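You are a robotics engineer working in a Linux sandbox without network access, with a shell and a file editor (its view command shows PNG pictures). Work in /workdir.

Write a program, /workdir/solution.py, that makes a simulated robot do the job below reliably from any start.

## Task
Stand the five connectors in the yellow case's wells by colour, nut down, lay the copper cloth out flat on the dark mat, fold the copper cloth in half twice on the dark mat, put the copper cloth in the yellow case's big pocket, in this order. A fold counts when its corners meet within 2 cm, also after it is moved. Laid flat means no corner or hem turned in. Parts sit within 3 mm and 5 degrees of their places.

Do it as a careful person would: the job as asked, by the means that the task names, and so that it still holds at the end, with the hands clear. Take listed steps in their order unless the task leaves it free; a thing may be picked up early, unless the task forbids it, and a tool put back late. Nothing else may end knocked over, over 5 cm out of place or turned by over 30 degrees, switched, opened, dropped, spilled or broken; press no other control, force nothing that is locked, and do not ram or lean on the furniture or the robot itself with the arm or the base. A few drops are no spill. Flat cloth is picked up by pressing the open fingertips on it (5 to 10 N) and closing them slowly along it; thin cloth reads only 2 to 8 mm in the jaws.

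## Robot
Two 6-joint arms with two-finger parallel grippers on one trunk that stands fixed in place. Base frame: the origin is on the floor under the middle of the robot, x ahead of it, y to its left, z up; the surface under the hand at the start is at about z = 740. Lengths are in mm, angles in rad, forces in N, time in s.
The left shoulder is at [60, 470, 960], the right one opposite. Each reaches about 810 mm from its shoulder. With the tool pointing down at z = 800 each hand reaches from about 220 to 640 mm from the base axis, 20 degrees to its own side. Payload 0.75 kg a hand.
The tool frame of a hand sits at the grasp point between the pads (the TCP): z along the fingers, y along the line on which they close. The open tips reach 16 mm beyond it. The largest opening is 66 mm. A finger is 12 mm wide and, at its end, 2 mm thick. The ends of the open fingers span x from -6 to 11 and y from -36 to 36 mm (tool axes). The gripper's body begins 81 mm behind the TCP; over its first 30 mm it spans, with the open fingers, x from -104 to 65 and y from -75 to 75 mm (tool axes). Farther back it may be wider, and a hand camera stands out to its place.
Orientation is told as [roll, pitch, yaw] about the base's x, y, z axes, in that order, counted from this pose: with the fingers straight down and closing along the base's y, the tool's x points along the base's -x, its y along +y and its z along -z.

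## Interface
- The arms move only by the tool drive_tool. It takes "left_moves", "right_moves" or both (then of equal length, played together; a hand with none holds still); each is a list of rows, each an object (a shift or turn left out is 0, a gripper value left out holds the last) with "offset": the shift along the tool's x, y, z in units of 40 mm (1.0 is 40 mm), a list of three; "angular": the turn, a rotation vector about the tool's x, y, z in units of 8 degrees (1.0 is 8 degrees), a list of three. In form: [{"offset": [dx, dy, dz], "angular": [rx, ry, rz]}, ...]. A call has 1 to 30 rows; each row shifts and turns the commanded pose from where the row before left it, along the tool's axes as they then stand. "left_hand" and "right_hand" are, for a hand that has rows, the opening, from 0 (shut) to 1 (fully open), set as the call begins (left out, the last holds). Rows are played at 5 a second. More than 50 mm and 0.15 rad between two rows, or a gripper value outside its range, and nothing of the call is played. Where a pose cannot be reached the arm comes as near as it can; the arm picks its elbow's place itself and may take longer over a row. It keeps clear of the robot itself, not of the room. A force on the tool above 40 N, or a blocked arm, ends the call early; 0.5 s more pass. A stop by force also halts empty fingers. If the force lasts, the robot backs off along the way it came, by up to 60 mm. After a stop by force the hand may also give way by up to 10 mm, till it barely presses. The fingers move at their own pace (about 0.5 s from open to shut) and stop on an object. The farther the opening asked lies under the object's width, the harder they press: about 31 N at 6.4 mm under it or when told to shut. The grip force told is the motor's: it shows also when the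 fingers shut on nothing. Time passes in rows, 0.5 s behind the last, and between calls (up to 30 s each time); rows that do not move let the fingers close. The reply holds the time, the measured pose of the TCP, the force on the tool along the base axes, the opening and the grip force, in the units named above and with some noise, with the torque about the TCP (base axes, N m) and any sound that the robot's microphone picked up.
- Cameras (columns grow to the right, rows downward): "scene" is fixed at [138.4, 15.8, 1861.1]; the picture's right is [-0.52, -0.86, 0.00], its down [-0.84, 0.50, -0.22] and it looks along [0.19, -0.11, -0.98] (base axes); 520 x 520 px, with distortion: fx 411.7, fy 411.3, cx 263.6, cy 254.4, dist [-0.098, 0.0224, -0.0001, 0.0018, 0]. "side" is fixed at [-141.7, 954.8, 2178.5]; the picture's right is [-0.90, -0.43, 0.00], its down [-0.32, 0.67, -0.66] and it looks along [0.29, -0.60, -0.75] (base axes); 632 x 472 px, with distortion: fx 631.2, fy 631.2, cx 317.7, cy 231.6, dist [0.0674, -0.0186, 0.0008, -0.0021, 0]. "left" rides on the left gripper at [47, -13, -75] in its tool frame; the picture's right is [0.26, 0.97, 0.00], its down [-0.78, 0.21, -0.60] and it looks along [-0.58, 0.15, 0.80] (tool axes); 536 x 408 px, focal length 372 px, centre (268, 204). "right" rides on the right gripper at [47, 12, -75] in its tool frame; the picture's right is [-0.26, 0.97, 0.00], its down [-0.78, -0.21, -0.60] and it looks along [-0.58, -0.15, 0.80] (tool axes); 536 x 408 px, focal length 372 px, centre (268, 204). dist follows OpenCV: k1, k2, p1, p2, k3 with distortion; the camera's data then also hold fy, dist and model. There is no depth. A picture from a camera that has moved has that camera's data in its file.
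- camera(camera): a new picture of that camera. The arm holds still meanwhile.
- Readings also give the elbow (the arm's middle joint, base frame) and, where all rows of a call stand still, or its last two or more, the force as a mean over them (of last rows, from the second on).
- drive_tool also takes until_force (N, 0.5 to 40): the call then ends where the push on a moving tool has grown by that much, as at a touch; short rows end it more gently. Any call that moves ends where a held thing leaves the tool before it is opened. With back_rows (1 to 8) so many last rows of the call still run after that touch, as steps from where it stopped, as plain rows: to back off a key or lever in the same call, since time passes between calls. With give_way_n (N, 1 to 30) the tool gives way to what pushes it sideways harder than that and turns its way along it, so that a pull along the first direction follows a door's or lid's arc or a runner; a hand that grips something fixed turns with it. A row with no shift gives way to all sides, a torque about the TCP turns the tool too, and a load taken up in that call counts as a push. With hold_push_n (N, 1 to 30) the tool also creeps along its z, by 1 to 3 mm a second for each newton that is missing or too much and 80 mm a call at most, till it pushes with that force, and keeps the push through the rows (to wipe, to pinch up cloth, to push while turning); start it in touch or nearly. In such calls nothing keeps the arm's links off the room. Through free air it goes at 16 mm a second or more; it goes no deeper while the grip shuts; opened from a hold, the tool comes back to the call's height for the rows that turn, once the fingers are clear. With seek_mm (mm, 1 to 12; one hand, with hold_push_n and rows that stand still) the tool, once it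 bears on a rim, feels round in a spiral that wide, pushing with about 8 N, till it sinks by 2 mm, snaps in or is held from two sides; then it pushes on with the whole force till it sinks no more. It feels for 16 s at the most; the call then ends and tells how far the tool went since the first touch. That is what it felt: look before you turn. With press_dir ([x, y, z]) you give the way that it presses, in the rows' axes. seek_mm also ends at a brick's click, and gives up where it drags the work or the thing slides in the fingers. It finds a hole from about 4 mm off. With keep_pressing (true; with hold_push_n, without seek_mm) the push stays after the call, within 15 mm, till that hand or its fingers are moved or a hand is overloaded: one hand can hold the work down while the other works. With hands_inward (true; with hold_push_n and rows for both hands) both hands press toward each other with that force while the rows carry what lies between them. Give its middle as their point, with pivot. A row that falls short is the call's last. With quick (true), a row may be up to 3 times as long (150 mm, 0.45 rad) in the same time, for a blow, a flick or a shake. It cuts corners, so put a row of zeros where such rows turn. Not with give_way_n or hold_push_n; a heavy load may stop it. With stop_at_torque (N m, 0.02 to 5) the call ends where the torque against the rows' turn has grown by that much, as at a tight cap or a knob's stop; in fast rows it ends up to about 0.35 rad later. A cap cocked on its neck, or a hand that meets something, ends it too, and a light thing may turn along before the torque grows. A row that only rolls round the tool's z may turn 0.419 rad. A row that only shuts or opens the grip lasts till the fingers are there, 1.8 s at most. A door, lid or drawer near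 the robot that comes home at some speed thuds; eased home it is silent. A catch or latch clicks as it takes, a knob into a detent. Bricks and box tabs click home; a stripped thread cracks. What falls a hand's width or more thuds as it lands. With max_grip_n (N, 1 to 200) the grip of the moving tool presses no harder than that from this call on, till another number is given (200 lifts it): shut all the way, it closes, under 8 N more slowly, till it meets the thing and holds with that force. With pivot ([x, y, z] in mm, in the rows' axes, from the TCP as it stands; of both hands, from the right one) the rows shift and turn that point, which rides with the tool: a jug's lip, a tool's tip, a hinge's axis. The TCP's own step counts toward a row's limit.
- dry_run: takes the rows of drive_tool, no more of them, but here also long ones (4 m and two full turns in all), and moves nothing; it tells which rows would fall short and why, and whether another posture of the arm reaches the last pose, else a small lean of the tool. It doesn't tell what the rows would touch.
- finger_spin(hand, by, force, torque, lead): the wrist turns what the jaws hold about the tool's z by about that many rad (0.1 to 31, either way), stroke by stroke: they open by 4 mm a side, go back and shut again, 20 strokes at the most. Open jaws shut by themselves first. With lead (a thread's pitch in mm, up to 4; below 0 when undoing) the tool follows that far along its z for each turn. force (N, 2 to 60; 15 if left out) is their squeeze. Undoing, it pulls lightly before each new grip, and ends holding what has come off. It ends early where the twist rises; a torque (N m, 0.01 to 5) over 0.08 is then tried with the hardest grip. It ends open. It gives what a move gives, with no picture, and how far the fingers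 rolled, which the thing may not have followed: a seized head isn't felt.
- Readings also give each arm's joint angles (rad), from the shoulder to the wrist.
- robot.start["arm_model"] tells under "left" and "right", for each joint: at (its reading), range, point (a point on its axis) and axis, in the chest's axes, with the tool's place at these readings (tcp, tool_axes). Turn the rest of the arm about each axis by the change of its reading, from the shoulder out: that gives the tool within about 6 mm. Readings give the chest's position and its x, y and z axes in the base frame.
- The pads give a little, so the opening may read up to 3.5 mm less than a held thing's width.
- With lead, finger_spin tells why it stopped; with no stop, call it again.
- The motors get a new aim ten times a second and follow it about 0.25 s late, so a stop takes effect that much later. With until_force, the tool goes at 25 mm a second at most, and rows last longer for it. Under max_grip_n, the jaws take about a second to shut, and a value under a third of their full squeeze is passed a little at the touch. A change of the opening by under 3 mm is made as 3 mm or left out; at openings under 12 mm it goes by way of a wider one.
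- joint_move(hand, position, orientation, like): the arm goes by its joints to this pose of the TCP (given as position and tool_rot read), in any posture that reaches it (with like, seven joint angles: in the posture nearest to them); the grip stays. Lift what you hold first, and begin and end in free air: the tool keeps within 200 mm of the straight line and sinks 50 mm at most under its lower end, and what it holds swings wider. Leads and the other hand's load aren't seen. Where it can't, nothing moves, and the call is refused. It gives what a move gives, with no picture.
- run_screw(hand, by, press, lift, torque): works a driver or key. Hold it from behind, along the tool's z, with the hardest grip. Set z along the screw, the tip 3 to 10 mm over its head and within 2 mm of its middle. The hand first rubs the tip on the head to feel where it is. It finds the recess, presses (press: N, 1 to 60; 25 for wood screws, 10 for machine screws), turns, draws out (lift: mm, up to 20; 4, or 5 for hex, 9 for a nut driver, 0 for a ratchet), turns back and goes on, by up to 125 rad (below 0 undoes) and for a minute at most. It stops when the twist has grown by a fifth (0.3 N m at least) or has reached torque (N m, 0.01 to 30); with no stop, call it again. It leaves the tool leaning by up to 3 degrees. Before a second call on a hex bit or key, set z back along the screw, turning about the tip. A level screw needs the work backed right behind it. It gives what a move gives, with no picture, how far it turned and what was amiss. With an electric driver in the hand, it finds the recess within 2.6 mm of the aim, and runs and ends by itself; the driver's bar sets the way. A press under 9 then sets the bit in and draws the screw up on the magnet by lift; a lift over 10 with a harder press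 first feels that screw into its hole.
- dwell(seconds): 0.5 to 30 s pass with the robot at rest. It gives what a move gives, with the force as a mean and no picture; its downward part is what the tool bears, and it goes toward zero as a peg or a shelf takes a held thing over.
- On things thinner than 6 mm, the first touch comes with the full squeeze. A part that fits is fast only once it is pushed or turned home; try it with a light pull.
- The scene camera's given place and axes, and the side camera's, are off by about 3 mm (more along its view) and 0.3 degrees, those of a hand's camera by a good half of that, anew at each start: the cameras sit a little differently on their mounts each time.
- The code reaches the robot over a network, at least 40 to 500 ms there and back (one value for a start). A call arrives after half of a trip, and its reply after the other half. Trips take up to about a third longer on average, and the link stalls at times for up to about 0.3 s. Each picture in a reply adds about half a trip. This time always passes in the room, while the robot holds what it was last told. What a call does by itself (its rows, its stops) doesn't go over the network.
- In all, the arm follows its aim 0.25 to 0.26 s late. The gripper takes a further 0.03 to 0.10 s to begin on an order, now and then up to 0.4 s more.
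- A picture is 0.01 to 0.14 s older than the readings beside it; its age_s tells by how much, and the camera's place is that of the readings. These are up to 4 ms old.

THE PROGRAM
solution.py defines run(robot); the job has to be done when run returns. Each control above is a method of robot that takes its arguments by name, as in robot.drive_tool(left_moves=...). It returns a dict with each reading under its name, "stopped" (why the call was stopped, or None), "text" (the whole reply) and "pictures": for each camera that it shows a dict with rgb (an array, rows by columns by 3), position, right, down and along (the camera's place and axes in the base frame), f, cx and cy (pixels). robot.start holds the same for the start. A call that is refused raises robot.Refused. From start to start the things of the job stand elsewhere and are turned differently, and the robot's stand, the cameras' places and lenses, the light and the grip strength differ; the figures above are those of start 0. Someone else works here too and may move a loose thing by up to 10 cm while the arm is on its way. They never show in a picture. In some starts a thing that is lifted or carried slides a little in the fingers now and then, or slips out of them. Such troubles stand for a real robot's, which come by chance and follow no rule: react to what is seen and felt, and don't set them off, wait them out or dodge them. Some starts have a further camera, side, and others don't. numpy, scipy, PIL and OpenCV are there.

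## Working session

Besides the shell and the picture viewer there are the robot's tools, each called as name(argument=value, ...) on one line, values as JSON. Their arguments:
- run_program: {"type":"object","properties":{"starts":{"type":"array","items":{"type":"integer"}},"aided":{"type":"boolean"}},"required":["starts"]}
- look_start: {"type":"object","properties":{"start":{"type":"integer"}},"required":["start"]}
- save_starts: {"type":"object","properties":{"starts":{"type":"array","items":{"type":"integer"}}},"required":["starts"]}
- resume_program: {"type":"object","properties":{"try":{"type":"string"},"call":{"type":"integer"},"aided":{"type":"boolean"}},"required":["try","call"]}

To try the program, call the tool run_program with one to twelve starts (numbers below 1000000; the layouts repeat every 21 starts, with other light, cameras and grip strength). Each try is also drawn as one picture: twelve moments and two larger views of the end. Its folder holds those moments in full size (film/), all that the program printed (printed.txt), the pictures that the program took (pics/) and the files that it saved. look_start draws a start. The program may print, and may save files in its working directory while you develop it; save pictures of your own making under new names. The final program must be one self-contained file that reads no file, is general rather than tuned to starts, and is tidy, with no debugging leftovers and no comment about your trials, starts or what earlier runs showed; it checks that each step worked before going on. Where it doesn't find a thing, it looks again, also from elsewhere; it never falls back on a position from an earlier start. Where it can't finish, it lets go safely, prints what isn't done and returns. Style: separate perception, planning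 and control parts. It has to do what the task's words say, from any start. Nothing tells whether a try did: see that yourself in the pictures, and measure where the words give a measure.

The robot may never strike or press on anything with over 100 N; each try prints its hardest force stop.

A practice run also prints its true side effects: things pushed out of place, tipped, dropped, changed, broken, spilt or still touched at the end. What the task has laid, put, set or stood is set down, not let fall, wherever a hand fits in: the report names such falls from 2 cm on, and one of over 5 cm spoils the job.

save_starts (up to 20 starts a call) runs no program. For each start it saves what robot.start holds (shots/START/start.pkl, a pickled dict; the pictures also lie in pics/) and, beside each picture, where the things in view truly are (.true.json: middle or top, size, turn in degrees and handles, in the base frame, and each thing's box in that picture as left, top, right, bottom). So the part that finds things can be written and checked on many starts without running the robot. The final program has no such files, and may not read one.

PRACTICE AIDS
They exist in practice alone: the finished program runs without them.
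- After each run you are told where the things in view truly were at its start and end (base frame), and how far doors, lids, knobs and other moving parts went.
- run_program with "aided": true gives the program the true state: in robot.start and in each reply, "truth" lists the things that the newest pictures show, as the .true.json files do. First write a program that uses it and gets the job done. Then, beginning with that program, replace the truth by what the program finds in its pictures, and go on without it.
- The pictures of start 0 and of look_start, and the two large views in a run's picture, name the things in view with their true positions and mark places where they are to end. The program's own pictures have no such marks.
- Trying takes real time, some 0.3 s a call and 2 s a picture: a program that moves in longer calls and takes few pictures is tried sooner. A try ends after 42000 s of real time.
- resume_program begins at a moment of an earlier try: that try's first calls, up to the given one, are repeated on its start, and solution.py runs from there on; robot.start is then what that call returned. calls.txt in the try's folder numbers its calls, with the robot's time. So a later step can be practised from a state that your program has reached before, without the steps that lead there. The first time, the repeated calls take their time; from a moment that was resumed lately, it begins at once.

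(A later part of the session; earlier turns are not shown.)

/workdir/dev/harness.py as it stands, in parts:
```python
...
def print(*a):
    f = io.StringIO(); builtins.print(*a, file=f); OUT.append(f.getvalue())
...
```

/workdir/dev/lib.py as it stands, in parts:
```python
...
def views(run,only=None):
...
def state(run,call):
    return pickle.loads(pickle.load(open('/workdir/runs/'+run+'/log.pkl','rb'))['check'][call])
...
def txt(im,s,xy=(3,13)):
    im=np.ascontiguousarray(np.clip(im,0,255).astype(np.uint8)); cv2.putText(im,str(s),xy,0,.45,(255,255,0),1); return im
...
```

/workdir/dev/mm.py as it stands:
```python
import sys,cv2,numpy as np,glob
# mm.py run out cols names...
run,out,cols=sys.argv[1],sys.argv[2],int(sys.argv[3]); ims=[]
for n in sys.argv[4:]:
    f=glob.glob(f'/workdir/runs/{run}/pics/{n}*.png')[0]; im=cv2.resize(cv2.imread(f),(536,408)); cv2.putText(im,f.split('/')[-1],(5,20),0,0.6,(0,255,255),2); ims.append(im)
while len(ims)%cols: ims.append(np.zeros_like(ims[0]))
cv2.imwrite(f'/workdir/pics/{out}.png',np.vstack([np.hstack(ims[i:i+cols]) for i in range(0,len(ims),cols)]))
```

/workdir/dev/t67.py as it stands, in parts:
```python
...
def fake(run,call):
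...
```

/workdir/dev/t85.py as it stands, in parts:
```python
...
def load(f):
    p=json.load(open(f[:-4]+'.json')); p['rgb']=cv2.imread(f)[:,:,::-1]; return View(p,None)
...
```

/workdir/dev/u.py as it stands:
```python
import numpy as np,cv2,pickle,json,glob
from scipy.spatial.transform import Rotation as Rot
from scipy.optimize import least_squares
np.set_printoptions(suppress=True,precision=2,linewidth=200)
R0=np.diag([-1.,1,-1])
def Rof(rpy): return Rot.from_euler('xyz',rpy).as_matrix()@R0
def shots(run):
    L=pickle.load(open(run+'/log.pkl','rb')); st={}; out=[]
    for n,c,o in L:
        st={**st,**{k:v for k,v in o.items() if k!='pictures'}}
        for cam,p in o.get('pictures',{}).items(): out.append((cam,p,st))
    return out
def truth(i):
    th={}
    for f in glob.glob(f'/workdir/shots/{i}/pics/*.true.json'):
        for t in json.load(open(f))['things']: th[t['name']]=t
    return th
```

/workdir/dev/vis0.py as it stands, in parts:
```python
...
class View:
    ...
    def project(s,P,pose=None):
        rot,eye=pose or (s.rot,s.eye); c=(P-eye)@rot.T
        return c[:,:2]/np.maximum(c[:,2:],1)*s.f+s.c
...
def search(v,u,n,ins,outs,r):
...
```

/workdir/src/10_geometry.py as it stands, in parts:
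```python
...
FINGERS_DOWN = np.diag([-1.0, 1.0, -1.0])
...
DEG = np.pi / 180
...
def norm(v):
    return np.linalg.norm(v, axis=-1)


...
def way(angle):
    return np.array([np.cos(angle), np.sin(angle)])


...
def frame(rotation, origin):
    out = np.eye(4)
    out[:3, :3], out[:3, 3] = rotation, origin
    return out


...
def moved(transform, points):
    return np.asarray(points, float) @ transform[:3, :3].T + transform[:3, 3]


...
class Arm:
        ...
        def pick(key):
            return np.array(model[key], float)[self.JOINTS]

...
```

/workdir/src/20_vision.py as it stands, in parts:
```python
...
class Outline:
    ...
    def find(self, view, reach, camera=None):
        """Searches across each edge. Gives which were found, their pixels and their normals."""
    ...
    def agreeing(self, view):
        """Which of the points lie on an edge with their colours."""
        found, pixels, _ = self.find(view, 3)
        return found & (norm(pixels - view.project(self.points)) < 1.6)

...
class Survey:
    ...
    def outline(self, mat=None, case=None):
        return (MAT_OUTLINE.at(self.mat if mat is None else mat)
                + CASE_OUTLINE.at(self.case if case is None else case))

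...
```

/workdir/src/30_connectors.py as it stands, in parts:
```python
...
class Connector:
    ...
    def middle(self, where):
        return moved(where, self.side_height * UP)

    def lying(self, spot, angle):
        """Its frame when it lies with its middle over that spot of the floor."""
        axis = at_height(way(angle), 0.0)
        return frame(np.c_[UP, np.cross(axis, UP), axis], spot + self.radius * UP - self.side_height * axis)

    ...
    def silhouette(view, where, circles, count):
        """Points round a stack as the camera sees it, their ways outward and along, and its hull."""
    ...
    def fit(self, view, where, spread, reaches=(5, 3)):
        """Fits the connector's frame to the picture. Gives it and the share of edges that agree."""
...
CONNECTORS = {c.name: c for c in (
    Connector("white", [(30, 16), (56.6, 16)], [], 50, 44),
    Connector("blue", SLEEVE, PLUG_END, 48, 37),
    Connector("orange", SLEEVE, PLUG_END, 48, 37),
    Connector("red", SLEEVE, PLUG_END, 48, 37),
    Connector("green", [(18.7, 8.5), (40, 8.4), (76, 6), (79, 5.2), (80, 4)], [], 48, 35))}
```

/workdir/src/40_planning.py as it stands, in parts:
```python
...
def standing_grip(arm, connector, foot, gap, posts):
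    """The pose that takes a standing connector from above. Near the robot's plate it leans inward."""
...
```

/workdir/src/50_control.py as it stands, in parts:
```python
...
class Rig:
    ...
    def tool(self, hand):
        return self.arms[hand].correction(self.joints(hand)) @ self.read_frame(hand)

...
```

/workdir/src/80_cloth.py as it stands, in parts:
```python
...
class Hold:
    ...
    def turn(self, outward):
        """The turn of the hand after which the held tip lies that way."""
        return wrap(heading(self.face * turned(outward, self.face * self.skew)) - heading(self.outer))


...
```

```bash
cd /workdir/dev; cat lib.py 2>/dev/null | head -20; cat t67.py | head -40; cat ../src/10_geometry.py
```

```text
import glob,json,pickle,time,sys,os
exec(''.join(open(f).read() for f in sorted(glob.glob('/workdir/src/*.py'))))
from u import truth
np.set_printoptions(suppress=True,precision=2,linewidth=200)
def views(run,only=None):
    run='/workdir/runs/'+run; V=pickle.load(open(run+'/log.pkl','rb'))['views']
    fs=[f for f in sorted(glob.glob(run+'/pics/*.png'),key=lambda f:int(os.path.basename(f).split('_')[0])) if not os.path.basename(f).startswith('000')][-len(V):]
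    out=[]
    for f,d in zip(fs,V):
        assert d['camera'] in f,(f,d['camera'])
        if only and not only(d): continue
        p=json.load(open(f[:-4]+'.json')); p['rgb']=cv2.imread(f)[:,:,::-1]; v=View(p,d['tone']); v.frame=d['frame']; v.tool=d['tool']; v.joints=d['joints']; v.gap=d['gap']; v.info=d; v.file=f; v.call=d['call']; v.camera=d['camera']; out.append(v)
    return out
def state(run,call):
    return pickle.loads(pickle.load(open('/workdir/runs/'+run+'/log.pkl','rb'))['check'][call])
def sheet(ims,cols,name='a'):
    ims=[i if i.ndim==3 else np.dstack([i]*3) for i in ims]; ims=[np.clip(i,0,255).astype(np.uint8) for i in ims]
    H=max(i.shape[0] for i in ims)+2;W=max(i.shape[1] for i in ims)+2
    ims=[np.pad(i,((0,H-i.shape[0]),(0,W-i.shape[1]),(0,0))) for i in ims]
    while len(ims)%cols: ims.append(np.zeros((H,W,3),np.uint8))
from lib import *
# kinematic stand-in: catches exceptions and unreachable poses in the cloth steps
def fake(run,call):
    st=state(run,call); rd=st['rig']['readings']
    class R:
        start=rd
        def drive_tool(s,**a):
            for h in HANDS:
                if h+'_hand' in a: rd[h+'_finger_gap']=max(4,66*a[h+'_hand'])
                T=aim[h]
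                for m in a.get(h+'_moves',[]):
                    T=T@twist(np.r_[np.array(m['angular'])*8*DEG,np.array(m['offset'])*40])
                    p=pose_of(T,plain[h].bearing(T[:3,3])-q[h][5]*plain[h].roll_sign); j=plain[h].joints_for(p,0)
                    if j is None: print('   unreachable',h,p[:3].round(),(p[3:]/DEG).round())
                    else: q[h]=j
                    rows[0]+=1/len([k for k in a if k.endswith('_moves')])
                aim[h]=T; rd[h+'_position']=T[:3,3]; rd[h+'_tool_rot']=Rotation.from_matrix(T[:3,:3]@FINGERS_DOWN).as_euler('xyz'); rd[h+'_joint angles']=np.insert(q[h],2,0)
            return dict(rd,stopped=None,text='')
    job=Job(R()); job.__dict__.update(st['job']); rig=job.rig; rig.fixed_cameras=['scene']
    aim={h:rig.read_frame(h) for h in HANDS}; q={h:rig.joints(h) for h in HANDS}; plain=rig.arms; rows=[0]
    return job,rows
if __name__=='__main__':
  for run in ['060_start85','060_start86','060_start87','060_start89','060_start90','060_start92','060_start94']:
    V=views(run); sc=[v for v in V if v.camera=='scene']; S=[(v,Shape.seen_in(v)) for v in sc]
    flat=[s for v,s in S if s and s.share>.95][-1]; pk=[(v,s) for v,s in S if s and .22<s.share<.3 and v.call>150]
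    job,rows=fake(run,pk[0][0].call); close=[v for v in V if v.camera=='left'][-1]
    def look(c): p=job.rig.pose(c if c in HANDS else 'left'); return close
    job.rig.look=look; job.find_landmarks=lambda:job.park(*HANDS); hem_near=lambda v,h,z:h
    import lib; lib.hem_near=hem_near
    P=Packing(job); print(run,job.mat[:2].round()); f=P.folding; f.FOLD_TILT=.85
    _s=f.shut
    def shut(*a): p=job.rig.pose('right'); print('   shut at',p[:3].round(),(p[3:]/DEG).round(),'outer tip',moved(job.rig.tool('right'),(0,-18,16)).round()); _s(*a); print('   after',moved(job.rig.tool('right'),(0,0,16)).round())
    f.shut=shut
    strip=[s for v,s in S if s and .45<s.share<.55][-1]; sp=P.spreading
    bluntness=lambda *a:np.float64(7.0); lib.bluntness=bluntness
    job.rig.robot.Refused=KeyError
    r0=rows[0]; sp.smooth(flat); print('rows',rows[0]-r0); print(f.look_at_strip(strip))
    for s in (strip,pk[0][1],pk[1][1],pk[-1][1]): job.park(*HANDS); print('core',s.core(),s.frame()[3]); sp.fetch(s)
"""Packs a range test kit: five connectors into their wells, then the copper cloth,
spread out and folded twice on the mat, into the big pocket.

Parts: geometry, perception, planning, control, and the job that ties them together.
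Lengths are in mm, angles in rad. A pose is [x, y, z, yaw, lean_x, lean_y]: the place of
the TCP, the heading of the hand, and the way and angle by which the fingers lean.
"""
import itertools

import cv2
import numpy as np
from scipy import ndimage
from scipy.optimize import least_squares
from scipy.spatial.transform import Rotation

# ======================================================================================
# Geometry
# ======================================================================================

HANDS = ("left", "right")
UP = np.array([0.0, 0.0, 1.0])
FINGERS_DOWN = np.diag([-1.0, 1.0, -1.0])
TIP = 16.0
FINGER_HALF = 6.0
FULL_GAP = 66.0
DEG = np.pi / 180

TABLE_Z = 740.0
MAT_Z = 742.0
MAT_HALF = 205.0
CASE_HALF = np.array([145.0, 113.0])
CASE_RIM_Z = 774.0
POCKET_MIDDLE = np.array([30.5, 0.0])
POCKET_HALF = np.array([111.5, 110.0])
POCKET_Z = 744.0
RING_Z = 772.7
RING_OUTER = 17.5
RING_INNER = 12.3
WELL_FLOOR_Z = 750.0
CLOTH_SIDE = 320.0
WELLS = {"green": (-113.1, -87.05), "white": (-113.1, -43.95), "blue": (-113.1, 3.1),
         "orange": (-113.1, 44.15), "red": (-113.1, 85.15)}
SQUARE = np.array([[-1.0, -1.0], [1.0, -1.0], [1.0, 1.0], [-1.0, 1.0]])


def norm(v):
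    return np.linalg.norm(v, axis=-1)


def unit(v):
    v = np.asarray(v, float)
    return v / np.maximum(norm(v), 1e-9)[..., None]


def wrap(angle, period=2 * np.pi):
    return (angle + period / 2) % period - period / 2


def heading(v):
    return np.arctan2(v[1], v[0])


def way(angle):
    return np.array([np.cos(angle), np.sin(angle)])


def left_of(v):
    return np.stack([-v[..., 1], v[..., 0]], -1)


def turned(v, angle):
    return np.cos(angle) * v + np.sin(angle) * left_of(v)


def at_height(xy, z):
    xy = np.asarray(xy, float)[..., :2]
    return np.concatenate([xy, np.broadcast_to(z, xy.shape[:-1])[..., None]], -1)


def placed(place, points):
    """Points of a thing that stands at place = [x, y, yaw], in the base frame."""
    c, s = way(place[2])
    out = np.array(points, float)
    out[..., :2] = out[..., :2] @ np.array([[c, s], [-s, c]]) + place[:2]
    return out


def unplaced(place, points):
    c, s = way(place[2])
    return (np.asarray(points, float)[..., :2] - place[:2]) @ np.array([[c, -s], [s, c]])


def turn(rotvec):
    return cv2.Rodrigues(np.asarray(rotvec, float))[0]


def rotvec_of(matrix):
    return Rotation.from_matrix(matrix).as_rotvec()


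def frame(rotation, origin):
    out = np.eye(4)
    out[:3, :3], out[:3, 3] = rotation, origin
    return out


def twist(x):
    return frame(turn(x[:3]), x[3:6])


def twist_of(transform):
    return np.r_[rotvec_of(transform[:3, :3]), transform[:3, 3]]


def steps_through(frames):
    """The twists that lead from each frame to the next."""
    return [twist_of(np.linalg.inv(a) @ b) for a, b in zip(frames, frames[1:])]


def moved(transform, points):
    return np.asarray(points, float) @ transform[:3, :3].T + transform[:3, 3]


def pose(xy, z, yaw=0.0, lean=(0.0, 0.0)):
    return np.array([xy[0], xy[1], z, yaw, lean[0], lean[1]], float)


def raised(p, dz):
    return p + np.array([0, 0, dz, 0, 0, 0])


def frame_of(p):
    return frame(turn([p[5], -p[4], 0.0]) @ turn(p[3] * UP) @ FINGERS_DOWN, p[:3])


def pose_of(transform, near_yaw):
    fingers = transform[:3, 2]
    lean = unit(fingers[:2]) * np.arccos(np.clip(-fingers[2], -1, 1))
    upright = turn([-lean[1], lean[0], 0.0]) @ transform[:3, :3]
    yaw = near_yaw + wrap(heading(-upright[:2, 0]) - near_yaw)
    return pose(transform[:2, 3], transform[2, 3], yaw, lean)


def backed(p, distance):
    """The pose drawn back along its fingers."""
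    return np.r_[p[:3] - distance * frame_of(p)[:3, 2], p[3:]]


def withdrawn(p, distance):
    """The pose drawn back along its pads, as steeply as they allow."""
    closing = frame_of(p)[:3, 1]
    return np.r_[p[:3] + distance * unit(UP - closing[2] * closing), p[3:]]


def by_tips(p):
    """The pose that puts the fingertips, not the TCP, at the place of p."""
    return backed(p, TIP)


def support_z(xy, mat, case):
    """The height of what a small thing would rest on there."""
    on_case = unplaced(case, xy)
    if (np.abs(on_case - POCKET_MIDDLE) < POCKET_HALF).all():
        return POCKET_Z
    if (np.abs(on_case) < CASE_HALF).all():
        return RING_Z
    return MAT_Z if (np.abs(unplaced(mat, xy)) < MAT_HALF).all() else TABLE_Z


def most_lean_ahead(tips, yaw):
    """How far the fingers may lean along x there before the gripper nears the robot's plate."""
    return (tips[0] - 244 - 13 * abs(np.sin(yaw)) + 0.6 * max(0.0, tips[2] - 765)) / 103


class Setback(Exception):
    """A step did not work out; the job looks again and decides how to go on."""


class Arm:
    """Kinematics of one arm, and the errors by which it differs from its readings.

    errors: six joint offsets, a shift of the shoulder, a twist of the camera on its mount.
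    """

    JOINTS = [0, 1, 3, 4, 5, 6]
    ERROR_SPREAD = np.array([0.03, 0.02, 0.02, 0.06, 0.04, 0.06, 8, 8, 6,
                             0.004, 0.004, 0.004, 2, 2, 2])

    def __init__(self, model, chest):
        def pick(key):
            return np.array(model[key], float)[self.JOINTS]

        self.zero, self.limits = pick("at"), pick("range")
        self.axes, self.points = unit(pick("axis")), pick("point") + chest
        axes = Rotation.from_matrix(np.array(model["tool_axes"]).T).as_matrix()
        self.tool = frame(axes, np.array(model["tcp"]) + chest)
        self.shoulder = self.points[1]
        self.hand_length = norm(self.points[4] - self.tool[:3, 3])
        self.span = norm(self.points[2] - self.points[1]) + norm(self.points[4] - self.points[2])
        self.roll_sign = np.sign(self.axes[5] @ self.tool[:3, 2])
        self.errors = np.zeros(15)

    def chain(self, q):
        """Tool frame at the joint angles q, and the joints' axes and points there."""
        rotation, shift = np.eye(3), np.zeros(3)
        axes, points = np.empty((6, 3)), np.empty((6, 3))
        for j in range(6):
            axes[j], points[j] = rotation @ self.axes[j], rotation @ self.points[j] + shift
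            rotation = rotation @ turn(self.axes[j] * (q[j] - self.zero[j]))
            shift = points[j] - rotation @ self.points[j]
        return frame(rotation, shift) @ self.tool, axes, points

    def correction(self, q, errors=None):
        """Takes a frame on the hand from where it is read to where it truly is."""
        errors = self.errors if errors is None else errors
        out = self.chain(q + errors[:6])[0] @ np.linalg.inv(self.chain(q)[0])
        out[:3, 3] += errors[6:9]
        return out

    def true_camera(self, q, read_frame, errors=None):
        errors = self.errors if errors is None else errors
        return self.correction(q, errors) @ read_frame @ twist(errors[9:])

    def bearing(self, xy):
        return heading(np.asarray(xy)[:2] - self.shoulder[:2])

    def joints_for(self, p, margin=0.06):
        """Joint readings at which the tool truly has the pose p; None if out of reach."""
        goal = frame_of(p)
        goal[:3, 3] -= self.errors[6:9]
        wrist = goal[:3, 3] - self.hand_length * goal[:3, 2]
        if norm(wrist - self.shoulder) > self.span - 40 * margin - 1:
            return None
        bearing = self.bearing(wrist)
        q = np.array([bearing * self.axes[0, 2], 0.1, 1.7, 0.0, 1.2,
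                      wrap(bearing - p[3]) * self.roll_sign])
        for _ in range(40):
            now, axes, points = self.chain(q)
            miss = np.r_[(goal[:3, 3] - now[:3, 3]) / 300, rotvec_of(goal[:3, :3] @ now[:3, :3].T)]
            if norm(miss) < 2e-4:
                q = q - self.errors[:6]
                inside = (q > self.limits[:, 0] + margin) & (q < self.limits[:, 1] - margin)
                return q if inside.all() and q[4] > 0.12 else None
            jacobian = np.vstack([np.cross(axes, now[:3, 3] - points).T / 300, axes.T])
            step = np.linalg.solve(jacobian.T @ jacobian + 1e-5 * np.eye(6), jacobian.T @ miss)
            q = q + step * min(1.0, 0.5 / np.abs(step).max())
        return None

    def slack(self, p):
        """How much farther the arm could stretch in that pose."""
        return self.span - norm(moved(frame_of(p), -self.hand_length * UP) - self.errors[6:9] - self.shoulder)

    def takes(self, p):
        """Whether the arm has the pose with room to spare, off the robot's own plate and with the wrist bent."""
        tips = moved(frame_of(p), TIP * UP)
        if self.slack(p) < 14 or p[4] > most_lean_ahead(tips, p[3]) + 1e-6:
            return False
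        q = self.joints_for(p)
        return q is not None and q[4] > 0.22 and abs(q[3]) < 1.5

    def reaching(self, xy, z, yaw, lean=(0.0, 0.0)):
        """A pose with the fingertips there, as near to that yaw and lean as the arm allows."""
        bearing = self.bearing(xy)
        for turn_share, lean_share in itertools.product((1.0, 0.8, 0.5, 0.0), np.linspace(1, 0, 13)):
            facing = bearing + turn_share * (yaw - bearing)
            for more in np.arange(0, 1.35, 0.03):
                leaning = lean_share * np.asarray(lean) + more * way(bearing)
                leaning[0] = min(leaning[0], most_lean_ahead(at_height(xy, z), facing))
                p = by_tips(pose(xy, z, facing, leaning))
                if self.takes(p):
                    return p
                if self.slack(p) > 60:
                    break
        raise Setback("a place is out of reach")
```

```bash
cd /workdir/dev; cat ../src/20_vision.py; python3 mm.py 072_start138 a 3 $(ls ../runs/072_start138/pics/*.png | xargs -n1 basename | sed -n '1,200p' | tr '\n' ' ' | cut -c1-0) 000_scene; ls ../runs/072_start138/pics/*.png | xargs -n1 basename | tr '\n' ' '
```

```text
# ======================================================================================
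# Perception: pictures, colours and the landmarks (mat and case)
# ======================================================================================

SLATE, WOOD, YELLOW, RED, ORANGE, BLUE, GREEN, COPPER, WHITE, DARK, UNSEEN = range(11)
SLATE_CHROMA = (-0.10, -0.10)
# What the labels look like, as log(red / green) and log(green / blue).
SAMPLES = [(SLATE, SLATE_CHROMA), (WOOD, (0.27, 0.42)), (COPPER, (0.50, 0.48)),
           (YELLOW, (0.24, 1.25)), (YELLOW, (0.22, 1.9)), (RED, (1.30, 0.05)), (RED, (1.35, 0.6)),
           (ORANGE, (0.78, 0.95)), (ORANGE, (0.8, 1.4)), (ORANGE, (0.85, 2.0)),
           (BLUE, (-0.70, -0.70)), (BLUE, (-0.35, -0.62)), (GREEN, (-0.95, 0.55)), (GREEN, (-0.6, 1.0))]
LEAST_CONTRAST = 0.15
COLOUR = {"green": GREEN, "white": WHITE, "blue": BLUE, "orange": ORANGE, "red": RED}


def any_of(*labels):
    return sum(1 << k for k in set(labels))


def none_of(*labels):
    return any_of(*range(UNSEEN)) & ~any_of(*labels)


class View:
    """A picture with its camera. tone is the colour cast and the mat's brightness in it."""

    def __init__(self, picture, tone=None):
        self.rgb = picture["rgb"].astype(np.float32)
        self.logs = np.log(cv2.GaussianBlur(self.rgb, (0, 0), 0.7) + 4)
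        self.focal = np.array([picture["f"], picture.get("fy", picture["f"])])
        self.centre = np.array([picture["cx"], picture["cy"]]) - 0.5
        self.lens = np.array(picture.get("dist", np.zeros(5)), float)
        axes = np.array([picture["right"], picture["down"], picture["along"]]).T
        self.read_frame = frame(Rotation.from_matrix(axes).as_matrix(), picture["position"])
        self.frame = self.read_frame
        self.joints = self.tool = None
        self.set_tone((0.0, 0.0, 65.0) if tone is None else tone)

    def set_tone(self, tone):
        self.tone = tone
        logs = self.logs
        self.chroma = logs[..., :2] - logs[..., 1:] - np.float32(tone[:2])
        self.light = (np.exp(logs.max(-1)) - 4) / np.float32(tone[2])
        a, b = self.chroma[..., 0], self.chroma[..., 1]
        nearest = np.argmin([(a - p) ** 2 + (b - q) ** 2 for _, (p, q) in SAMPLES], 0)
        labels = np.array([label for label, _ in SAMPLES], np.uint8)[nearest]
        labels[(labels == SLATE) & (self.light > 1.6)] = WHITE
        labels[self.light < np.where(np.isin(labels, (RED, BLUE, GREEN)), 0.35, 0.56)] = DARK
        self.labels = labels

    @property
    def eye(self):
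        return self.frame[:3, 3]

    def project(self, points, camera=None):
        camera = self.frame if camera is None else camera
        local = (np.asarray(points, float) - camera[:3, 3]) @ camera[:3, :3]
        flat = np.clip(local[..., :2] / np.maximum(local[..., 2:], 1e-3), -3, 3)
        if self.lens.any():
            k1, k2, p1, p2, k3 = self.lens
            x, y = flat[..., 0], flat[..., 1]
            r = np.minimum(x * x + y * y, 1.2)
            gain = 1 + r * (k1 + r * (k2 + r * k3))
            flat = np.stack([x * gain + 2 * p1 * x * y + p2 * (r + 2 * x * x),
                             y * gain + 2 * p2 * x * y + p1 * (r + 2 * y * y)], -1)
        return flat * self.focal + self.centre

    def rays(self, pixels):
        flat = (np.asarray(pixels, float) - self.centre) / self.focal
        if self.lens.any() and flat.size:
            flat = cv2.undistortPoints(flat.reshape(-1, 1, 2), np.eye(3), self.lens).reshape(flat.shape)
        return at_height(flat, 1.0) @ self.frame[:3, :3].T

    def on_plane(self, pixels, z):
        rays = self.rays(pixels)
        return self.eye + rays * ((z - self.eye[2]) / np.minimum(rays[..., 2:], -1e-3))

    def pick(self, image, pixels, outside):
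        """Values of an image of this view at the nearest pixels."""
        rows, columns = image.shape[:2]
        x, y = np.rint(pixels[..., 0]).astype(int), np.rint(pixels[..., 1]).astype(int)
        values = image[np.clip(y, 0, rows - 1), np.clip(x, 0, columns - 1)]
        values[(x < 0) | (x >= columns) | (y < 0) | (y >= rows)] = outside
        return values

    def shows(self, pixels, label_sets):
        return (label_sets >> self.pick(self.labels, pixels, UNSEEN).astype(int)) & 1 > 0

    def contrast(self, pixels, others):
        return norm(self.pick(self.logs, pixels, 0) - self.pick(self.logs, others, 0))

    def sample(self, image, pixels):
        return cv2.remap(image, pixels.astype(np.float32), None, cv2.INTER_LINEAR,
                         borderMode=cv2.BORDER_REPLICATE)

    def tone_on(self, mat):
        """Colour cast and brightness as the mat shows them; None if too little of it shows."""
        grid = np.mgrid[-170:171:10, -170:171:10].reshape(2, -1).T
        pixels = self.project(at_height(placed(mat, grid), MAT_Z))
        pixels = pixels[self.shows(pixels, any_of(SLATE))]
        if len(pixels) < 150:
            return None
        cast = np.median(self.pick(self.chroma, pixels, 0), 0) - SLATE_CHROMA + self.tone[:2]
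        return (*cast, np.percentile(self.pick(self.light, pixels, 0), 65) * self.tone[2])


class Outline:
    """Points on edges, with the ways outward and along, and the colours on either side."""

    def __init__(self, points, outward, along, inside, outside, rim=False):
        self.points, self.outward, self.along = points, outward, along
        self.inside, self.outside, self.rim = (np.broadcast_to(part, len(points))
                                               for part in (inside, outside, rim))

    @staticmethod
    def level(points, outward, *sides):
        return Outline(points, at_height(outward, 0.0), at_height(left_of(outward), 0.0), *sides)

    @staticmethod
    def box(half, z, count, *sides):
        along = np.linspace(0.04, 0.96, count)[:, None]
        corners = SQUARE * half
        ends = list(zip(corners, np.roll(corners, -1, 0)))
        points = np.vstack([a + along * (b - a) for a, b in ends])
        outward = np.repeat([-left_of(unit(b - a)) for a, b in ends], count, 0)
        return Outline.level(at_height(points, z), outward, *sides)

    @staticmethod
    def circle(middle, radius, z, count, *sides):
        outward = way(np.arange(count) * 2 * np.pi / count).T
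        return Outline.level(at_height(np.array(middle) + radius * outward, z), outward, *sides)

    def parts(self):
        return self.points, self.outward, self.along, self.inside, self.outside, self.rim

    def __add__(self, other):
        return Outline(*(np.concatenate(pair) for pair in zip(self.parts(), other.parts())))

    def __getitem__(self, which):
        return Outline(*(part[which] for part in self.parts()))

    def moved(self, transform):
        rotation = transform[:3, :3].T
        return Outline(moved(transform, self.points), self.outward @ rotation, self.along @ rotation,
                       *self.parts()[3:])

    def at(self, place):
        return self.moved(twist(np.r_[0, 0, place[2], place[:2], 0]))

    def usable(self, view):
        """False where a rim's own wall shows behind it, or a point lies behind the camera."""
        to_eye = view.eye - self.points
        facing = (to_eye * self.outward).sum(1) > -5
        return ~(self.rim & facing) & (to_eye @ view.frame[:3, 2] < -20)

    def in_view(self, view, camera=None):
        """Pixels of the points, and the outward normals in the picture."""
        pixels = view.project(self.points, camera)
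        along = view.project(self.points + self.along, camera) - pixels
        outward = view.project(self.points + self.outward, camera) - pixels
        normals = left_of(unit(along))
        return pixels, normals * np.sign((normals * outward).sum(1))[:, None]

    def find(self, view, reach, camera=None):
        """Searches across each edge. Gives which were found, their pixels and their normals."""
        pixels, normals = self.in_view(view, camera)
        steps = np.arange(-reach - 3, reach + 3.01, 0.5)
        line = pixels[:, None] + steps[None, :, None] * normals[:, None]
        colours = view.sample(view.rgb, line)
        slope = np.pad(norm(colours[:, 2:] - colours[:, :-2]), ((0, 0), (1, 1)))
        fits = np.pad(view.shows(line, self.inside[:, None])[:, :-10]
                      & view.shows(line, self.outside[:, None])[:, 10:], ((0, 0), (5, 5)))
        nearest = steps[np.where(fits, np.abs(steps), np.inf).argmin(1)]
        peak = np.where(fits & (np.abs(steps - nearest[:, None]) < 4), slope, -1).argmax(1)
        window = np.clip(peak, 3, len(steps) - 4)[:, None] + np.arange(-3, 4)
        weights = np.take_along_axis(slope, window, 1)
        weights = np.maximum(weights - 0.3 * weights[:, 3:4], 0) + 1e-9
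        shift = (weights * steps[window]).sum(1) / weights.sum(1)
        pixels = pixels + shift[:, None] * normals
        sharp = view.contrast(pixels - 2 * normals, pixels + 2 * normals) > LEAST_CONTRAST
        return fits.any(1) & sharp & self.usable(view), pixels, normals

    def agreeing(self, view):
        """Which of the points lie on an edge with their colours."""
        found, pixels, _ = self.find(view, 3)
        return found & (norm(pixels - view.project(self.points)) < 1.6)

    def shares(self, view, shifts, width):
        """For each shift, the share of points that then have their colours width mm to either side."""
        inner, outer = (view.project(self.points + side * self.outward + shifts[:, None])
                        for side in (-width, width))
        fits = view.shows(inner, self.inside) & view.shows(outer, self.outside)
        return (fits & (view.contrast(inner, outer) > 1.5 * LEAST_CONTRAST) & self.usable(view)).mean(1)

    def best_shift(self, view, reach, step):
        """The level shift under which most points find their colours, and their share."""
        shifts = at_height(np.mgrid[-reach:reach + 0.1:step, -reach:reach + 0.1:step].reshape(2, -1).T, 0.0)
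        shares = self.shares(view, shifts, step)
        return shifts[(shares - 1e-4 * norm(shifts)).argmax()], shares.max()


def case_outline():
    outline = Outline.box(CASE_HALF, CASE_RIM_Z, 30, any_of(YELLOW), any_of(WOOD, SLATE), True)
    for name, middle in WELLS.items():
        ring, foam = any_of(COLOUR[name]), any_of(SLATE, DARK)
        outline += Outline.circle(middle, RING_OUTER, RING_Z, 20, ring, foam)
        outline += Outline.circle(middle, RING_INNER, RING_Z, 12, foam, ring)
    return outline


MAT_OUTLINE = Outline.box(MAT_HALF, MAT_Z, 40, any_of(SLATE), any_of(WOOD))
CASE_OUTLINE = case_outline()


def fit_outline(view, model, start, spread, reaches):
    """Fits x so that model(x) = (outline, camera frame) lies on the picture's edges.

    Gives x and the matches (which points, their pixels, their normals), or None.
    """
    x = np.array(start, float)
    for reach in reaches:
        outline, camera = model(x)
        found, pixels, normals = outline.find(view, reach, camera)
        if found.sum() < 15:
            return None
        slack = reach / 5

        def misses(y):
            outline, camera = model(y)
            off = view.project(outline.points[found], camera) - pixels[found]
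            off = (off * normals[found]).sum(1) / slack
            return np.r_[0.5 * np.sign(off) * np.sqrt(np.log1p(off ** 2)), (y - start) / spread]

        x = least_squares(misses, x, x_scale=spread, max_nfev=15).x
    return x, (found, pixels[found], normals[found])


def best_camera_turn(view, outline, reach):
    """The turn of the camera, within reach, under which most of the outline finds its colours."""
    outline = outline[outline.usable(view)]
    pixels, normals = outline.in_view(view)
    rays = [view.rays(pixels + side * 5 * normals) for side in (-1, 1)]
    tilts = np.arange(-reach, reach + 1e-6, 0.9 * DEG)
    best, best_score = np.zeros(3), -np.inf
    for rotvec in itertools.product(tilts, tilts, np.linspace(-reach, reach, 5) * 0.6):
        camera = view.frame @ frame(turn(rotvec), np.zeros(3))
        inner, outer = (view.project(view.eye + 100 * r, camera) for r in rays)
        score = (view.shows(inner, outline.inside) & view.shows(outer, outline.outside)).sum()
        if score - 40 * norm(rotvec) > best_score:
            best, best_score = np.array(rotvec), score - 40 * norm(rotvec)
    return best


def match_landmarks(view, outline, doubt):
    """Finds the landmarks' edges in a picture whose camera is known to within doubt (rad)."""
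    start = np.r_[best_camera_turn(view, outline, doubt), 0, 0, 0]
    spread = np.array([0.05, 0.05, 0.05, 10, 10, 10])
    fit = fit_outline(view, lambda x: (outline, view.frame @ twist(x)), start, spread,
                      (20, 10, 5, 3))
    return fit and fit[1]


class Plan:
    """A grid of square cells on the table, for maps seen from above."""

    def __init__(self, low, high, cell):
        self.low, self.cell = np.array(low, float), cell
        xs, ys = (np.arange(a, b, cell) for a, b in zip(low, high))
        self.xy = np.stack(np.meshgrid(xs, ys), -1)
        self.shape = self.xy.shape[:2]

    def to_cells(self, xy):
        return (np.asarray(xy, float)[..., :2] - self.low) / self.cell

    def to_xy(self, cells):
        return np.asarray(cells, float) * self.cell + self.low

    def holds(self, xy):
        cells = self.to_cells(xy)
        return ((cells >= 0) & (cells <= np.array(self.shape[::-1]) - 1)).all(-1)

    def labels(self, view, z):
        return view.pick(view.labels, view.project(at_height(self.xy, z)), UNSEEN)


BENCH = Plan((100, -850), (900, 750), 5.0)


def best_place(layers, yaws):
    """Where a pattern fits the bench best. Each layer is (map, points, weight)."""
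    best, best_score, radius = None, -np.inf, 70
    for yaw in yaws:
        score = np.zeros(BENCH.shape, np.float32)
        for image, points, weight in layers:
            cells = np.rint(placed(np.r_[0, 0, yaw], points) / BENCH.cell).astype(int) + radius
            kernel = np.zeros((2 * radius + 1,) * 2, np.float32)
            np.add.at(kernel, (cells[:, 1], cells[:, 0]), weight / len(points))
            score += cv2.filter2D(image.astype(np.float32), -1, kernel, borderType=cv2.BORDER_CONSTANT)
        if score.max() > best_score:
            best, best_score = np.r_[BENCH.xy.reshape(-1, 2)[score.argmax()], yaw], score.max()
    return best, best_score


def filled_box(half, middle=(0, 0)):
    return np.mgrid[-half[0]:half[0]:5, -half[1]:half[1]:5].reshape(2, -1).T + 2.5 + middle


def refine_place(view, outline, place, reaches=(6, 4, 2.5)):
    fit = fit_outline(view, lambda x: (outline.at(x), view.frame), place,
                      np.array([20, 20, 0.1]), reaches)
    return fit and fit[0]


def find_mat(view):
    labels = BENCH.labels(view, MAT_Z)
    border = Outline.box(MAT_HALF + 8, MAT_Z, 80, 0, 0).points[:, :2]
    inner = filled_box((MAT_HALF, MAT_HALF))
    place, score = best_place([(labels == SLATE, inner, 1.0), (labels == WOOD, inner, -3.0),
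                               (labels == WOOD, border, 1.0)], np.arange(-45, 45, 3) * DEG)
    return refine_place(view, MAT_OUTLINE, place) if score > 0.8 else None


def find_case(view):
    labels = BENCH.labels(view, RING_Z)
    layers = [(labels == YELLOW, filled_box(POCKET_HALF, POCKET_MIDDLE), 1.0),
              (labels == WOOD, filled_box(CASE_HALF), -2.0),
              (labels == YELLOW, filled_box((25, 105), (-113, 0)), -0.5)]
    for name, middle in WELLS.items():
        ring = Outline.circle(middle, 15, 0, 16, 0, 0).points[:, :2]
        layers.append((labels == COLOUR[name], ring, 0.15))
    place, score = best_place(layers, np.arange(-180, 180, 6) * DEG)
    return refine_place(view, CASE_OUTLINE, place) if score > 0.5 else None


def case_near(view, guess):
    """The case's place from a close look at its wells; None if it isn't near the guess."""
    shift, _ = CASE_OUTLINE.at(guess).best_shift(view, 12, 1.5)
    fit = fit_outline(view, lambda x: (CASE_OUTLINE.at(x), view.frame), guess + shift,
                      np.array([20, 20, 0.03]), (10, 5, 3))
    if fit and (CASE_OUTLINE.at(fit[0]).agreeing(view) & ~CASE_OUTLINE.rim).sum() >= 16:
        return fit[0]
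    return None


class Survey:
    """Fits the arms' errors, the scene camera's and the landmarks' places to all pictures."""

    def __init__(self, arms, mat, case):
        self.arms, self.mat, self.case = arms, mat, case
        self.scene_twist = np.zeros(6)
        self.records = []

    def outline(self, mat=None, case=None):
        return (MAT_OUTLINE.at(self.mat if mat is None else mat)
                + CASE_OUTLINE.at(self.case if case is None else case))

    def add(self, camera, view, doubt):
        matches = match_landmarks(view, self.outline(), doubt)
        if matches:
            self.records.append((camera, view, matches))
        return bool(matches)

    def solve(self):
        spread = np.r_[Arm.ERROR_SPREAD, Arm.ERROR_SPREAD, 0.005, 0.005, 0.005, 3, 3, 6,
                       [300, 300, 1] * 2]
        prior = np.r_[np.zeros(36), self.mat, self.case]
        now = np.r_[self.arms["left"].errors, self.arms["right"].errors, self.scene_twist,
                    self.mat, self.case]
        own = {"left": np.arange(15), "right": np.arange(15, 30), "scene": np.arange(30, 36)}

        def misses(record, x):
            camera, view, (found, pixels, normals) = record
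            if camera == "scene":
                where = view.read_frame @ twist(x[own[camera]])
            else:
                where = self.arms[camera].true_camera(view.joints, view.read_frame, x[own[camera]])
            points = np.vstack([placed(x[36:39], MAT_OUTLINE.points), placed(x[39:], CASE_OUTLINE.points)])
            return ((view.project(points[found], where) - pixels) * normals).sum(1)

        for slack in (8.0, 3.0, 1.0, 1.0):
            normal, gradient = np.eye(42), (now - prior) / spread
            for record in self.records:
                miss = misses(record, now)
                free = np.r_[own[record[0]], 36:42]
                jacobian = np.zeros((len(miss), 42))
                for k in free:
                    jacobian[:, k] = (misses(record, now + 1e-4 * spread * np.eye(42)[k]) - miss) / 1e-4
                weights = 0.2 / (1 + (miss / slack) ** 2)
                normal += jacobian.T @ (weights[:, None] * jacobian)
                gradient += jacobian.T @ (weights * miss)
            now = now - spread * np.linalg.solve(normal, gradient)
        self.arms["left"].errors, self.arms["right"].errors = now[:15], now[15:30]
        self.scene_twist, self.mat, self.case = now[30:36], now[36:39], now[39:]
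000_left.png 000_right.png 000_scene.png 000_side.png 002_scene.png 003_scene.png 004_scene.png 007_left.png 009_left.png 011_left.png 014_left.png 016_left.png 018_left.png 022_left.png 026_right.png 028_right.png 031_right.png 033_right.png 036_right.png 038_right.png 041_right.png 043_right.png 046_right.png 050_right.png 053_right.png 056_right.png 060_scene.png 063_right.png 066_right.png 068_right.png 072_right.png 082_right.png 089_right.png 096_right.png 112_right.png 117_scene.png 119_right.png 122_right.png 124_right.png 126_right.png 129_right.png 131_right.png 134_right.png 136_right.png 138_right.png 140_right.png 143_right.png 145_right.png 147_right.png 149_right.png 152_right.png 155_right.png 158_right.png 161_right.png 171_right.png 177_right.png 189_right.png 191_right.png 194_right.png 205_right.png 218_right.png 220_right.png 223_right.png 233_right.png 239_right.png 251_right.png 253_right.png 256_right.png 274_right.png 278_scene.png 280_right.png 282_right.png 284_right.png 286_right.png 288_right.png 290_right.png 293_right.png 297_scene.png 299_right.png 301_right.png 303_right.png 305_right.png 307_right.png 309_right.png 312_right.png 315_right.png 319_scene.png 321_right.png 323_right.png 325_right.png 327_right.png 329_right.png 331_right.png 335_right.png 339_scene.png 341_right.png 343_right.png 345_right.png 347_right.png 349_right.png 351_right.png 353_right.png 357_right.png 361_scene.png 363_right.png 365_right.png 367_right.png 369_right.png 371_right.png 373_right.png cut: invalid decreasing range
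Try 'cut --help' for more information.
```

```bash
cd /workdir/dev; python3 mm.py 072_start138 a 3 046 050 063 256 274 315 ; cat > t96.py <<'EOF'
import sys,pickle,glob,numpy as np,re
np.set_printoptions(suppress=True,precision=1,linewidth=200)
# slides of held connectors: true pose vs. the tool at each aim
rows=[]
for f in sorted(glob.glob('/workdir/runs/*/log.pkl')):
    run=f.split('/')[3]
    try: txt=open(f[:-3]+'txt').read()
    except: continue
    if 'aim held' not in txt: continue
    V={v['call']:v for v in pickle.load(open(f,'rb'))['views']}
    name=None
    for l in txt.split('\n'):
        m=re.search(r'\] SEAT t=\d+ (\w+)',l)
        if m: name=m[1]; first=True
        m=re.search(r'\[(\d+)\] picked .* held (\S+)',l)
        if m: h0=eval(m[2])
        m=re.search(r'\[(\d+)\] aim held (\S+)',l)
        if m and int(m[1]) in V and V[int(m[1])]['truth']:
            v=V[int(m[1])]; t=[t for t in v['truth'] if t['name'].startswith(name)]
            if t:
                t=t[0]; L={'white':57.5,'green':80}.get(name,56.5); T=v['tool']; c=(np.array(t['centre'])-T[:3,3])@T[:3,:3]
                est=eval(m[2]); rows.append((run,int(m[1]),name,first,h0,est,c.round(1),t['tilt'],t['foot_top_z'][0],T[2,3]-t['foot_top_z'][0]))
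                first=False
print(len(rows))
for r in rows:
    d=r[-1]-np.linalg.norm(r[4])
    if abs(d)>4 or r[7]>5: print(*r[:-1],'slide %.0f'%d)
EOF
python3 t96.py
```

```text
166
072_start141 154 green True [-10.2, 0.1, 46.1] [-10.2, 0.1, 46.1] [ 2.6  3.8 26.6] 34 772.0 slide 18
072_start141 161 green False [-10.2, 0.1, 46.1] [-10.2, 0.1, 46.1] [ 6.8  2.9 24. ] 56 787.0 slide 9
```

View /workdir/pics/a.png

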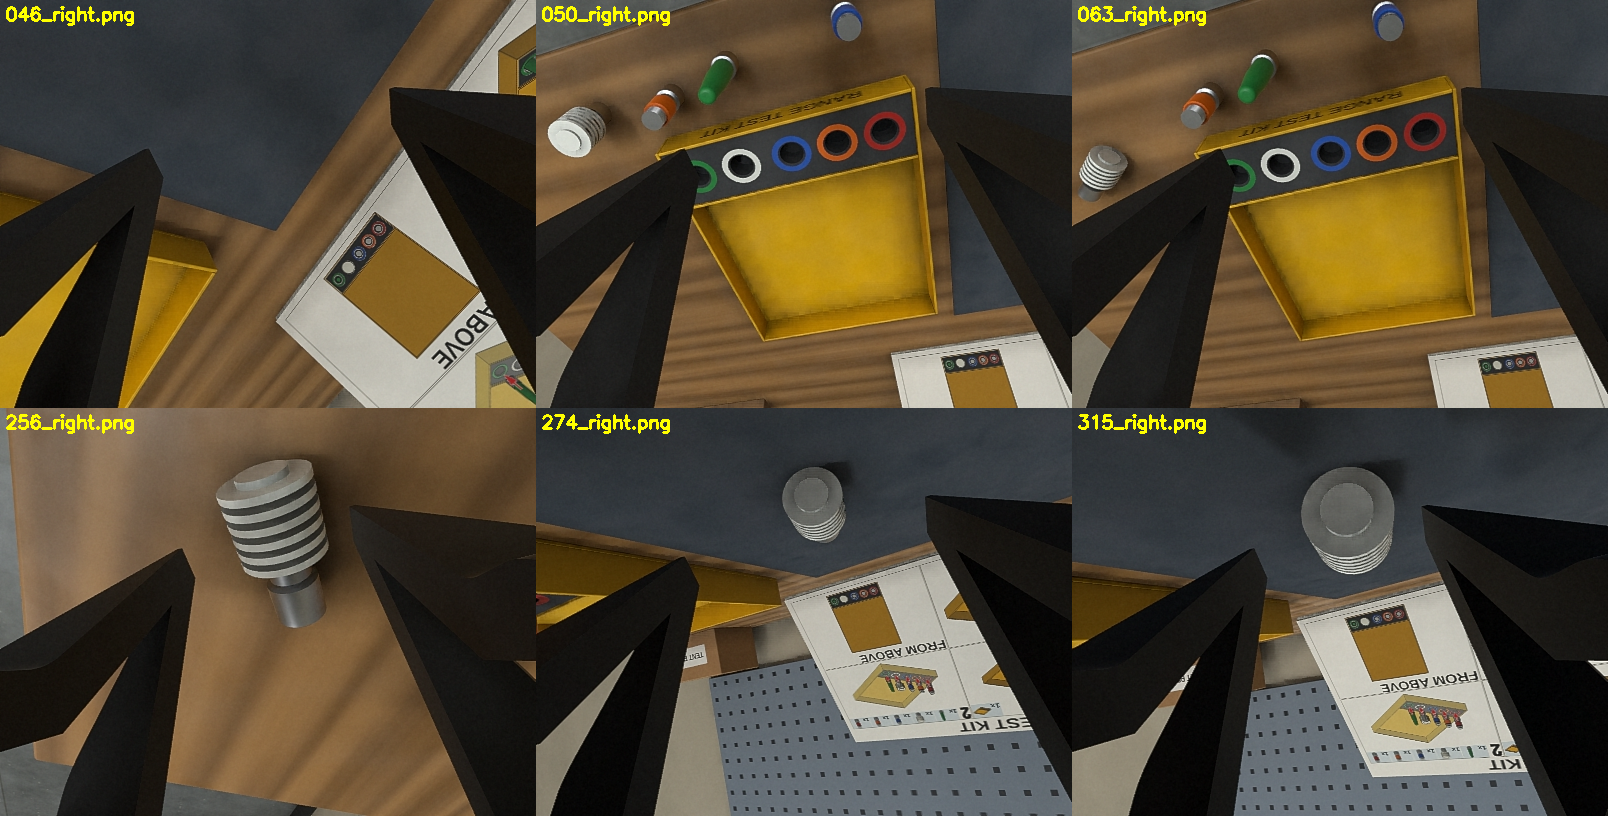

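```bash
cd /workdir/dev; cat > t97.py <<'EOF'
from lib import *
import lib
V=views('072_start138',lambda d:d['call'] in (240,258,276,279,295,298))
c=CONNECTORS['white']
for v in V:
    t=[t for t in v.info['truth'] if t['name'].startswith('white')][0]; st=state('072_start138',v.call)['job']
    last=c.lying(np.r_[t['centre'][:2],742.]-15*np.r_[way(-16*DEG),0],np.pi-16*DEG)
    o=c.outline(v,last).moved(last)
    w,s=c.fit(v,last,c.LYING)
    rim=c.silhouette(v,last,c.body,24)[0]; inner=rim.mean(0)+np.linspace(.2,.85,5)[:,None,None]*(rim-rim.mean(0)); px=v.project(moved(last,inner))
    print(v.call,t['centre'],'fit',s,c.middle(w),'agree',o.agreeing(v).mean(),'labels',np.bincount(v.pick(v.labels,px,10).ravel(),minlength=11),'light',np.percentile(v.pick(v.light,px,0),[10,50,90]),'find',c.find(v,st['mat'],st['case'],last) is not None)
# reach near the robot
from t67 import fake
job,_=fake('072_start141',43); arm=job.rig.arms['right']
posts=np.array([[0,0,0,1.]])
for y in (-250,-300,-350,-400,-450,-500,-550,-600,-650,-700):
    print(y,[('-' if (p:=standing_grip(arm,c,np.array([x,y,740.]),50,posts)) is None else '%d/%d'%(p[3]/DEG,norm(p[4:])/DEG)) for x in (195,205,215,225,235,245)])
print(arm.limits)
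EOF
python3 t97.py
```

```text
240 [460.0, -116.0, 758.0] fit 0.0 [ 445.58 -111.87  758.  ] agree 0.19718309859154928 labels [96  0  0  0  0  0  0  0 24  0  0] light [1.21 1.47 1.81] find False
258 [460.0, -116.0, 758.0] fit 0.0 [ 445.58 -111.87  758.  ] agree 0.20588235294117646 labels [92  0  0  0  0  0  0  0 28  0  0] light [1.24 1.46 2.03] find False
276 [460.0, -116.0, 758.0] fit 0.8923076923076924 [ 444.78 -107.63  758.77] agree 0.17391304347826086 labels [53  0  0  0  0  0  0  0 67  0  0] light [1.39 1.61 2.09] find True
279 [460.0, -116.0, 758.0] fit 0.0 [ 445.58 -111.87  758.  ] agree 0.13333333333333333 labels [105   0   0   0   0   0   0   0  15   0   0] light [1.21 1.44 1.72] find False
295 [460.0, -116.0, 758.0] fit 0.9090909090909091 [ 444.92 -108.07  758.63] agree 0.19117647058823528 labels [51  0  0  0  0  0  0  0 69  0  0] light [1.37 1.61 2.16] find True
298 [460.0, -116.0, 758.0] fit 0.0 [ 445.58 -111.87  758.  ] agree 0.13333333333333333 labels [97  0  0  0  0  0  0  0 23  0  0] light [1.32 1.52 1.87] find False
-250 ['-', '-', '-', '3/9', '1/3', '14/0']
-300 ['-', '-', '-', '0/9', '4/4', '17/0']
-350 ['-', '-', '-', '1/9', '0/3', '17/0']
-400 ['-', '-', '-', '3/9', '1/3', '15/0']
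-450 ['-', '-', '-', '1/9', '1/3', '6/0']
-500 ['-', '-', '-', '0/9', '0/3', '-9/0']
-550 ['-', '-', '-', '0/9', '0/3', '-18/0']
-600 ['-', '-', '-', '-3/9', '-1/3', '-15/0']
-650 ['-', '-', '-', '-2/9', '0/3', '-14/0']
-700 ['-', '-', '-', '-4/9', '-2/4', '-16/0']
[[-3.05  3.05]
 [-1.82  1.22]
 [ 0.03  3.11]
 [-3.05  3.05]
 [-1.83  2.2 ]
 [-3.05  3.05]]
```

```bash
cd /workdir/dev; cat > t98.py <<'EOF'
from lib import *
import re
for s in (133,135,138,141,168,169,170,171,172,173,174,175):
    run='072_start%d'%s; txt=open('/workdir/runs/'+run+'/log.txt').read(); todo={}
    for l in txt.split('\n'):
        m=re.search(r'\] SEAT t=\d+ (\w+)',l)
        if m: name=m[1]
        m=re.search(r'\[(\d+)\] aim held (\S+) (\S+)',l)
        if m: todo[int(m[1])]=(name,eval(m[2]),eval(m[3]))
    out=[]
    for v in views(run,lambda d:d['call'] in todo):
        name,h,t=todo[v.call]; c=CONNECTORS[name]
        held=frame(turn([0,-np.arcsin(t[0]*DEG),0])@FINGERS_DOWN,h)
        w,sh=c.fit(v,v.tool@held,c.HELD); out.append('%s%.2f'%(name[0],sh))
    print(s,*out)
EOF
python3 t98.py
```

```text
133 w0.75 w0.78 w0.78 b0.61 b0.56 b0.62 o0.67 g0.72 r0.65
135 w0.77 b0.61 b0.56 o0.14 r0.65 g0.35
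138 b0.88 b0.87 b0.85 o0.85 o0.83 r0.52 g0.73 g0.78
141 b0.87 o0.32 r0.65 g0.18 g0.08 g0.55
168 w0.85 w0.87 w0.85 b0.86 o0.80 r0.59 g0.78
169 w0.77 b0.72 b0.65 o0.55 r0.60 g0.00
170 w0.85 w0.90 b0.76 b0.79 o0.78 r0.48 g0.25
171 w0.67 w0.88 w0.90 b0.59 b0.60 o0.79 r0.84 r0.82 g0.70
172 w0.77 b0.59 b0.49 b0.58 o0.18 r0.66 g0.85
173 w0.83 w0.87 b0.82 b0.81 o0.80 r0.58 g0.53
174 w0.80 w0.83 b0.61 o0.60 r0.62 g0.75 g0.72
175 w0.87 w0.87 b0.73 b0.71 b0.68 o0.38 r0.73 g0.63
```

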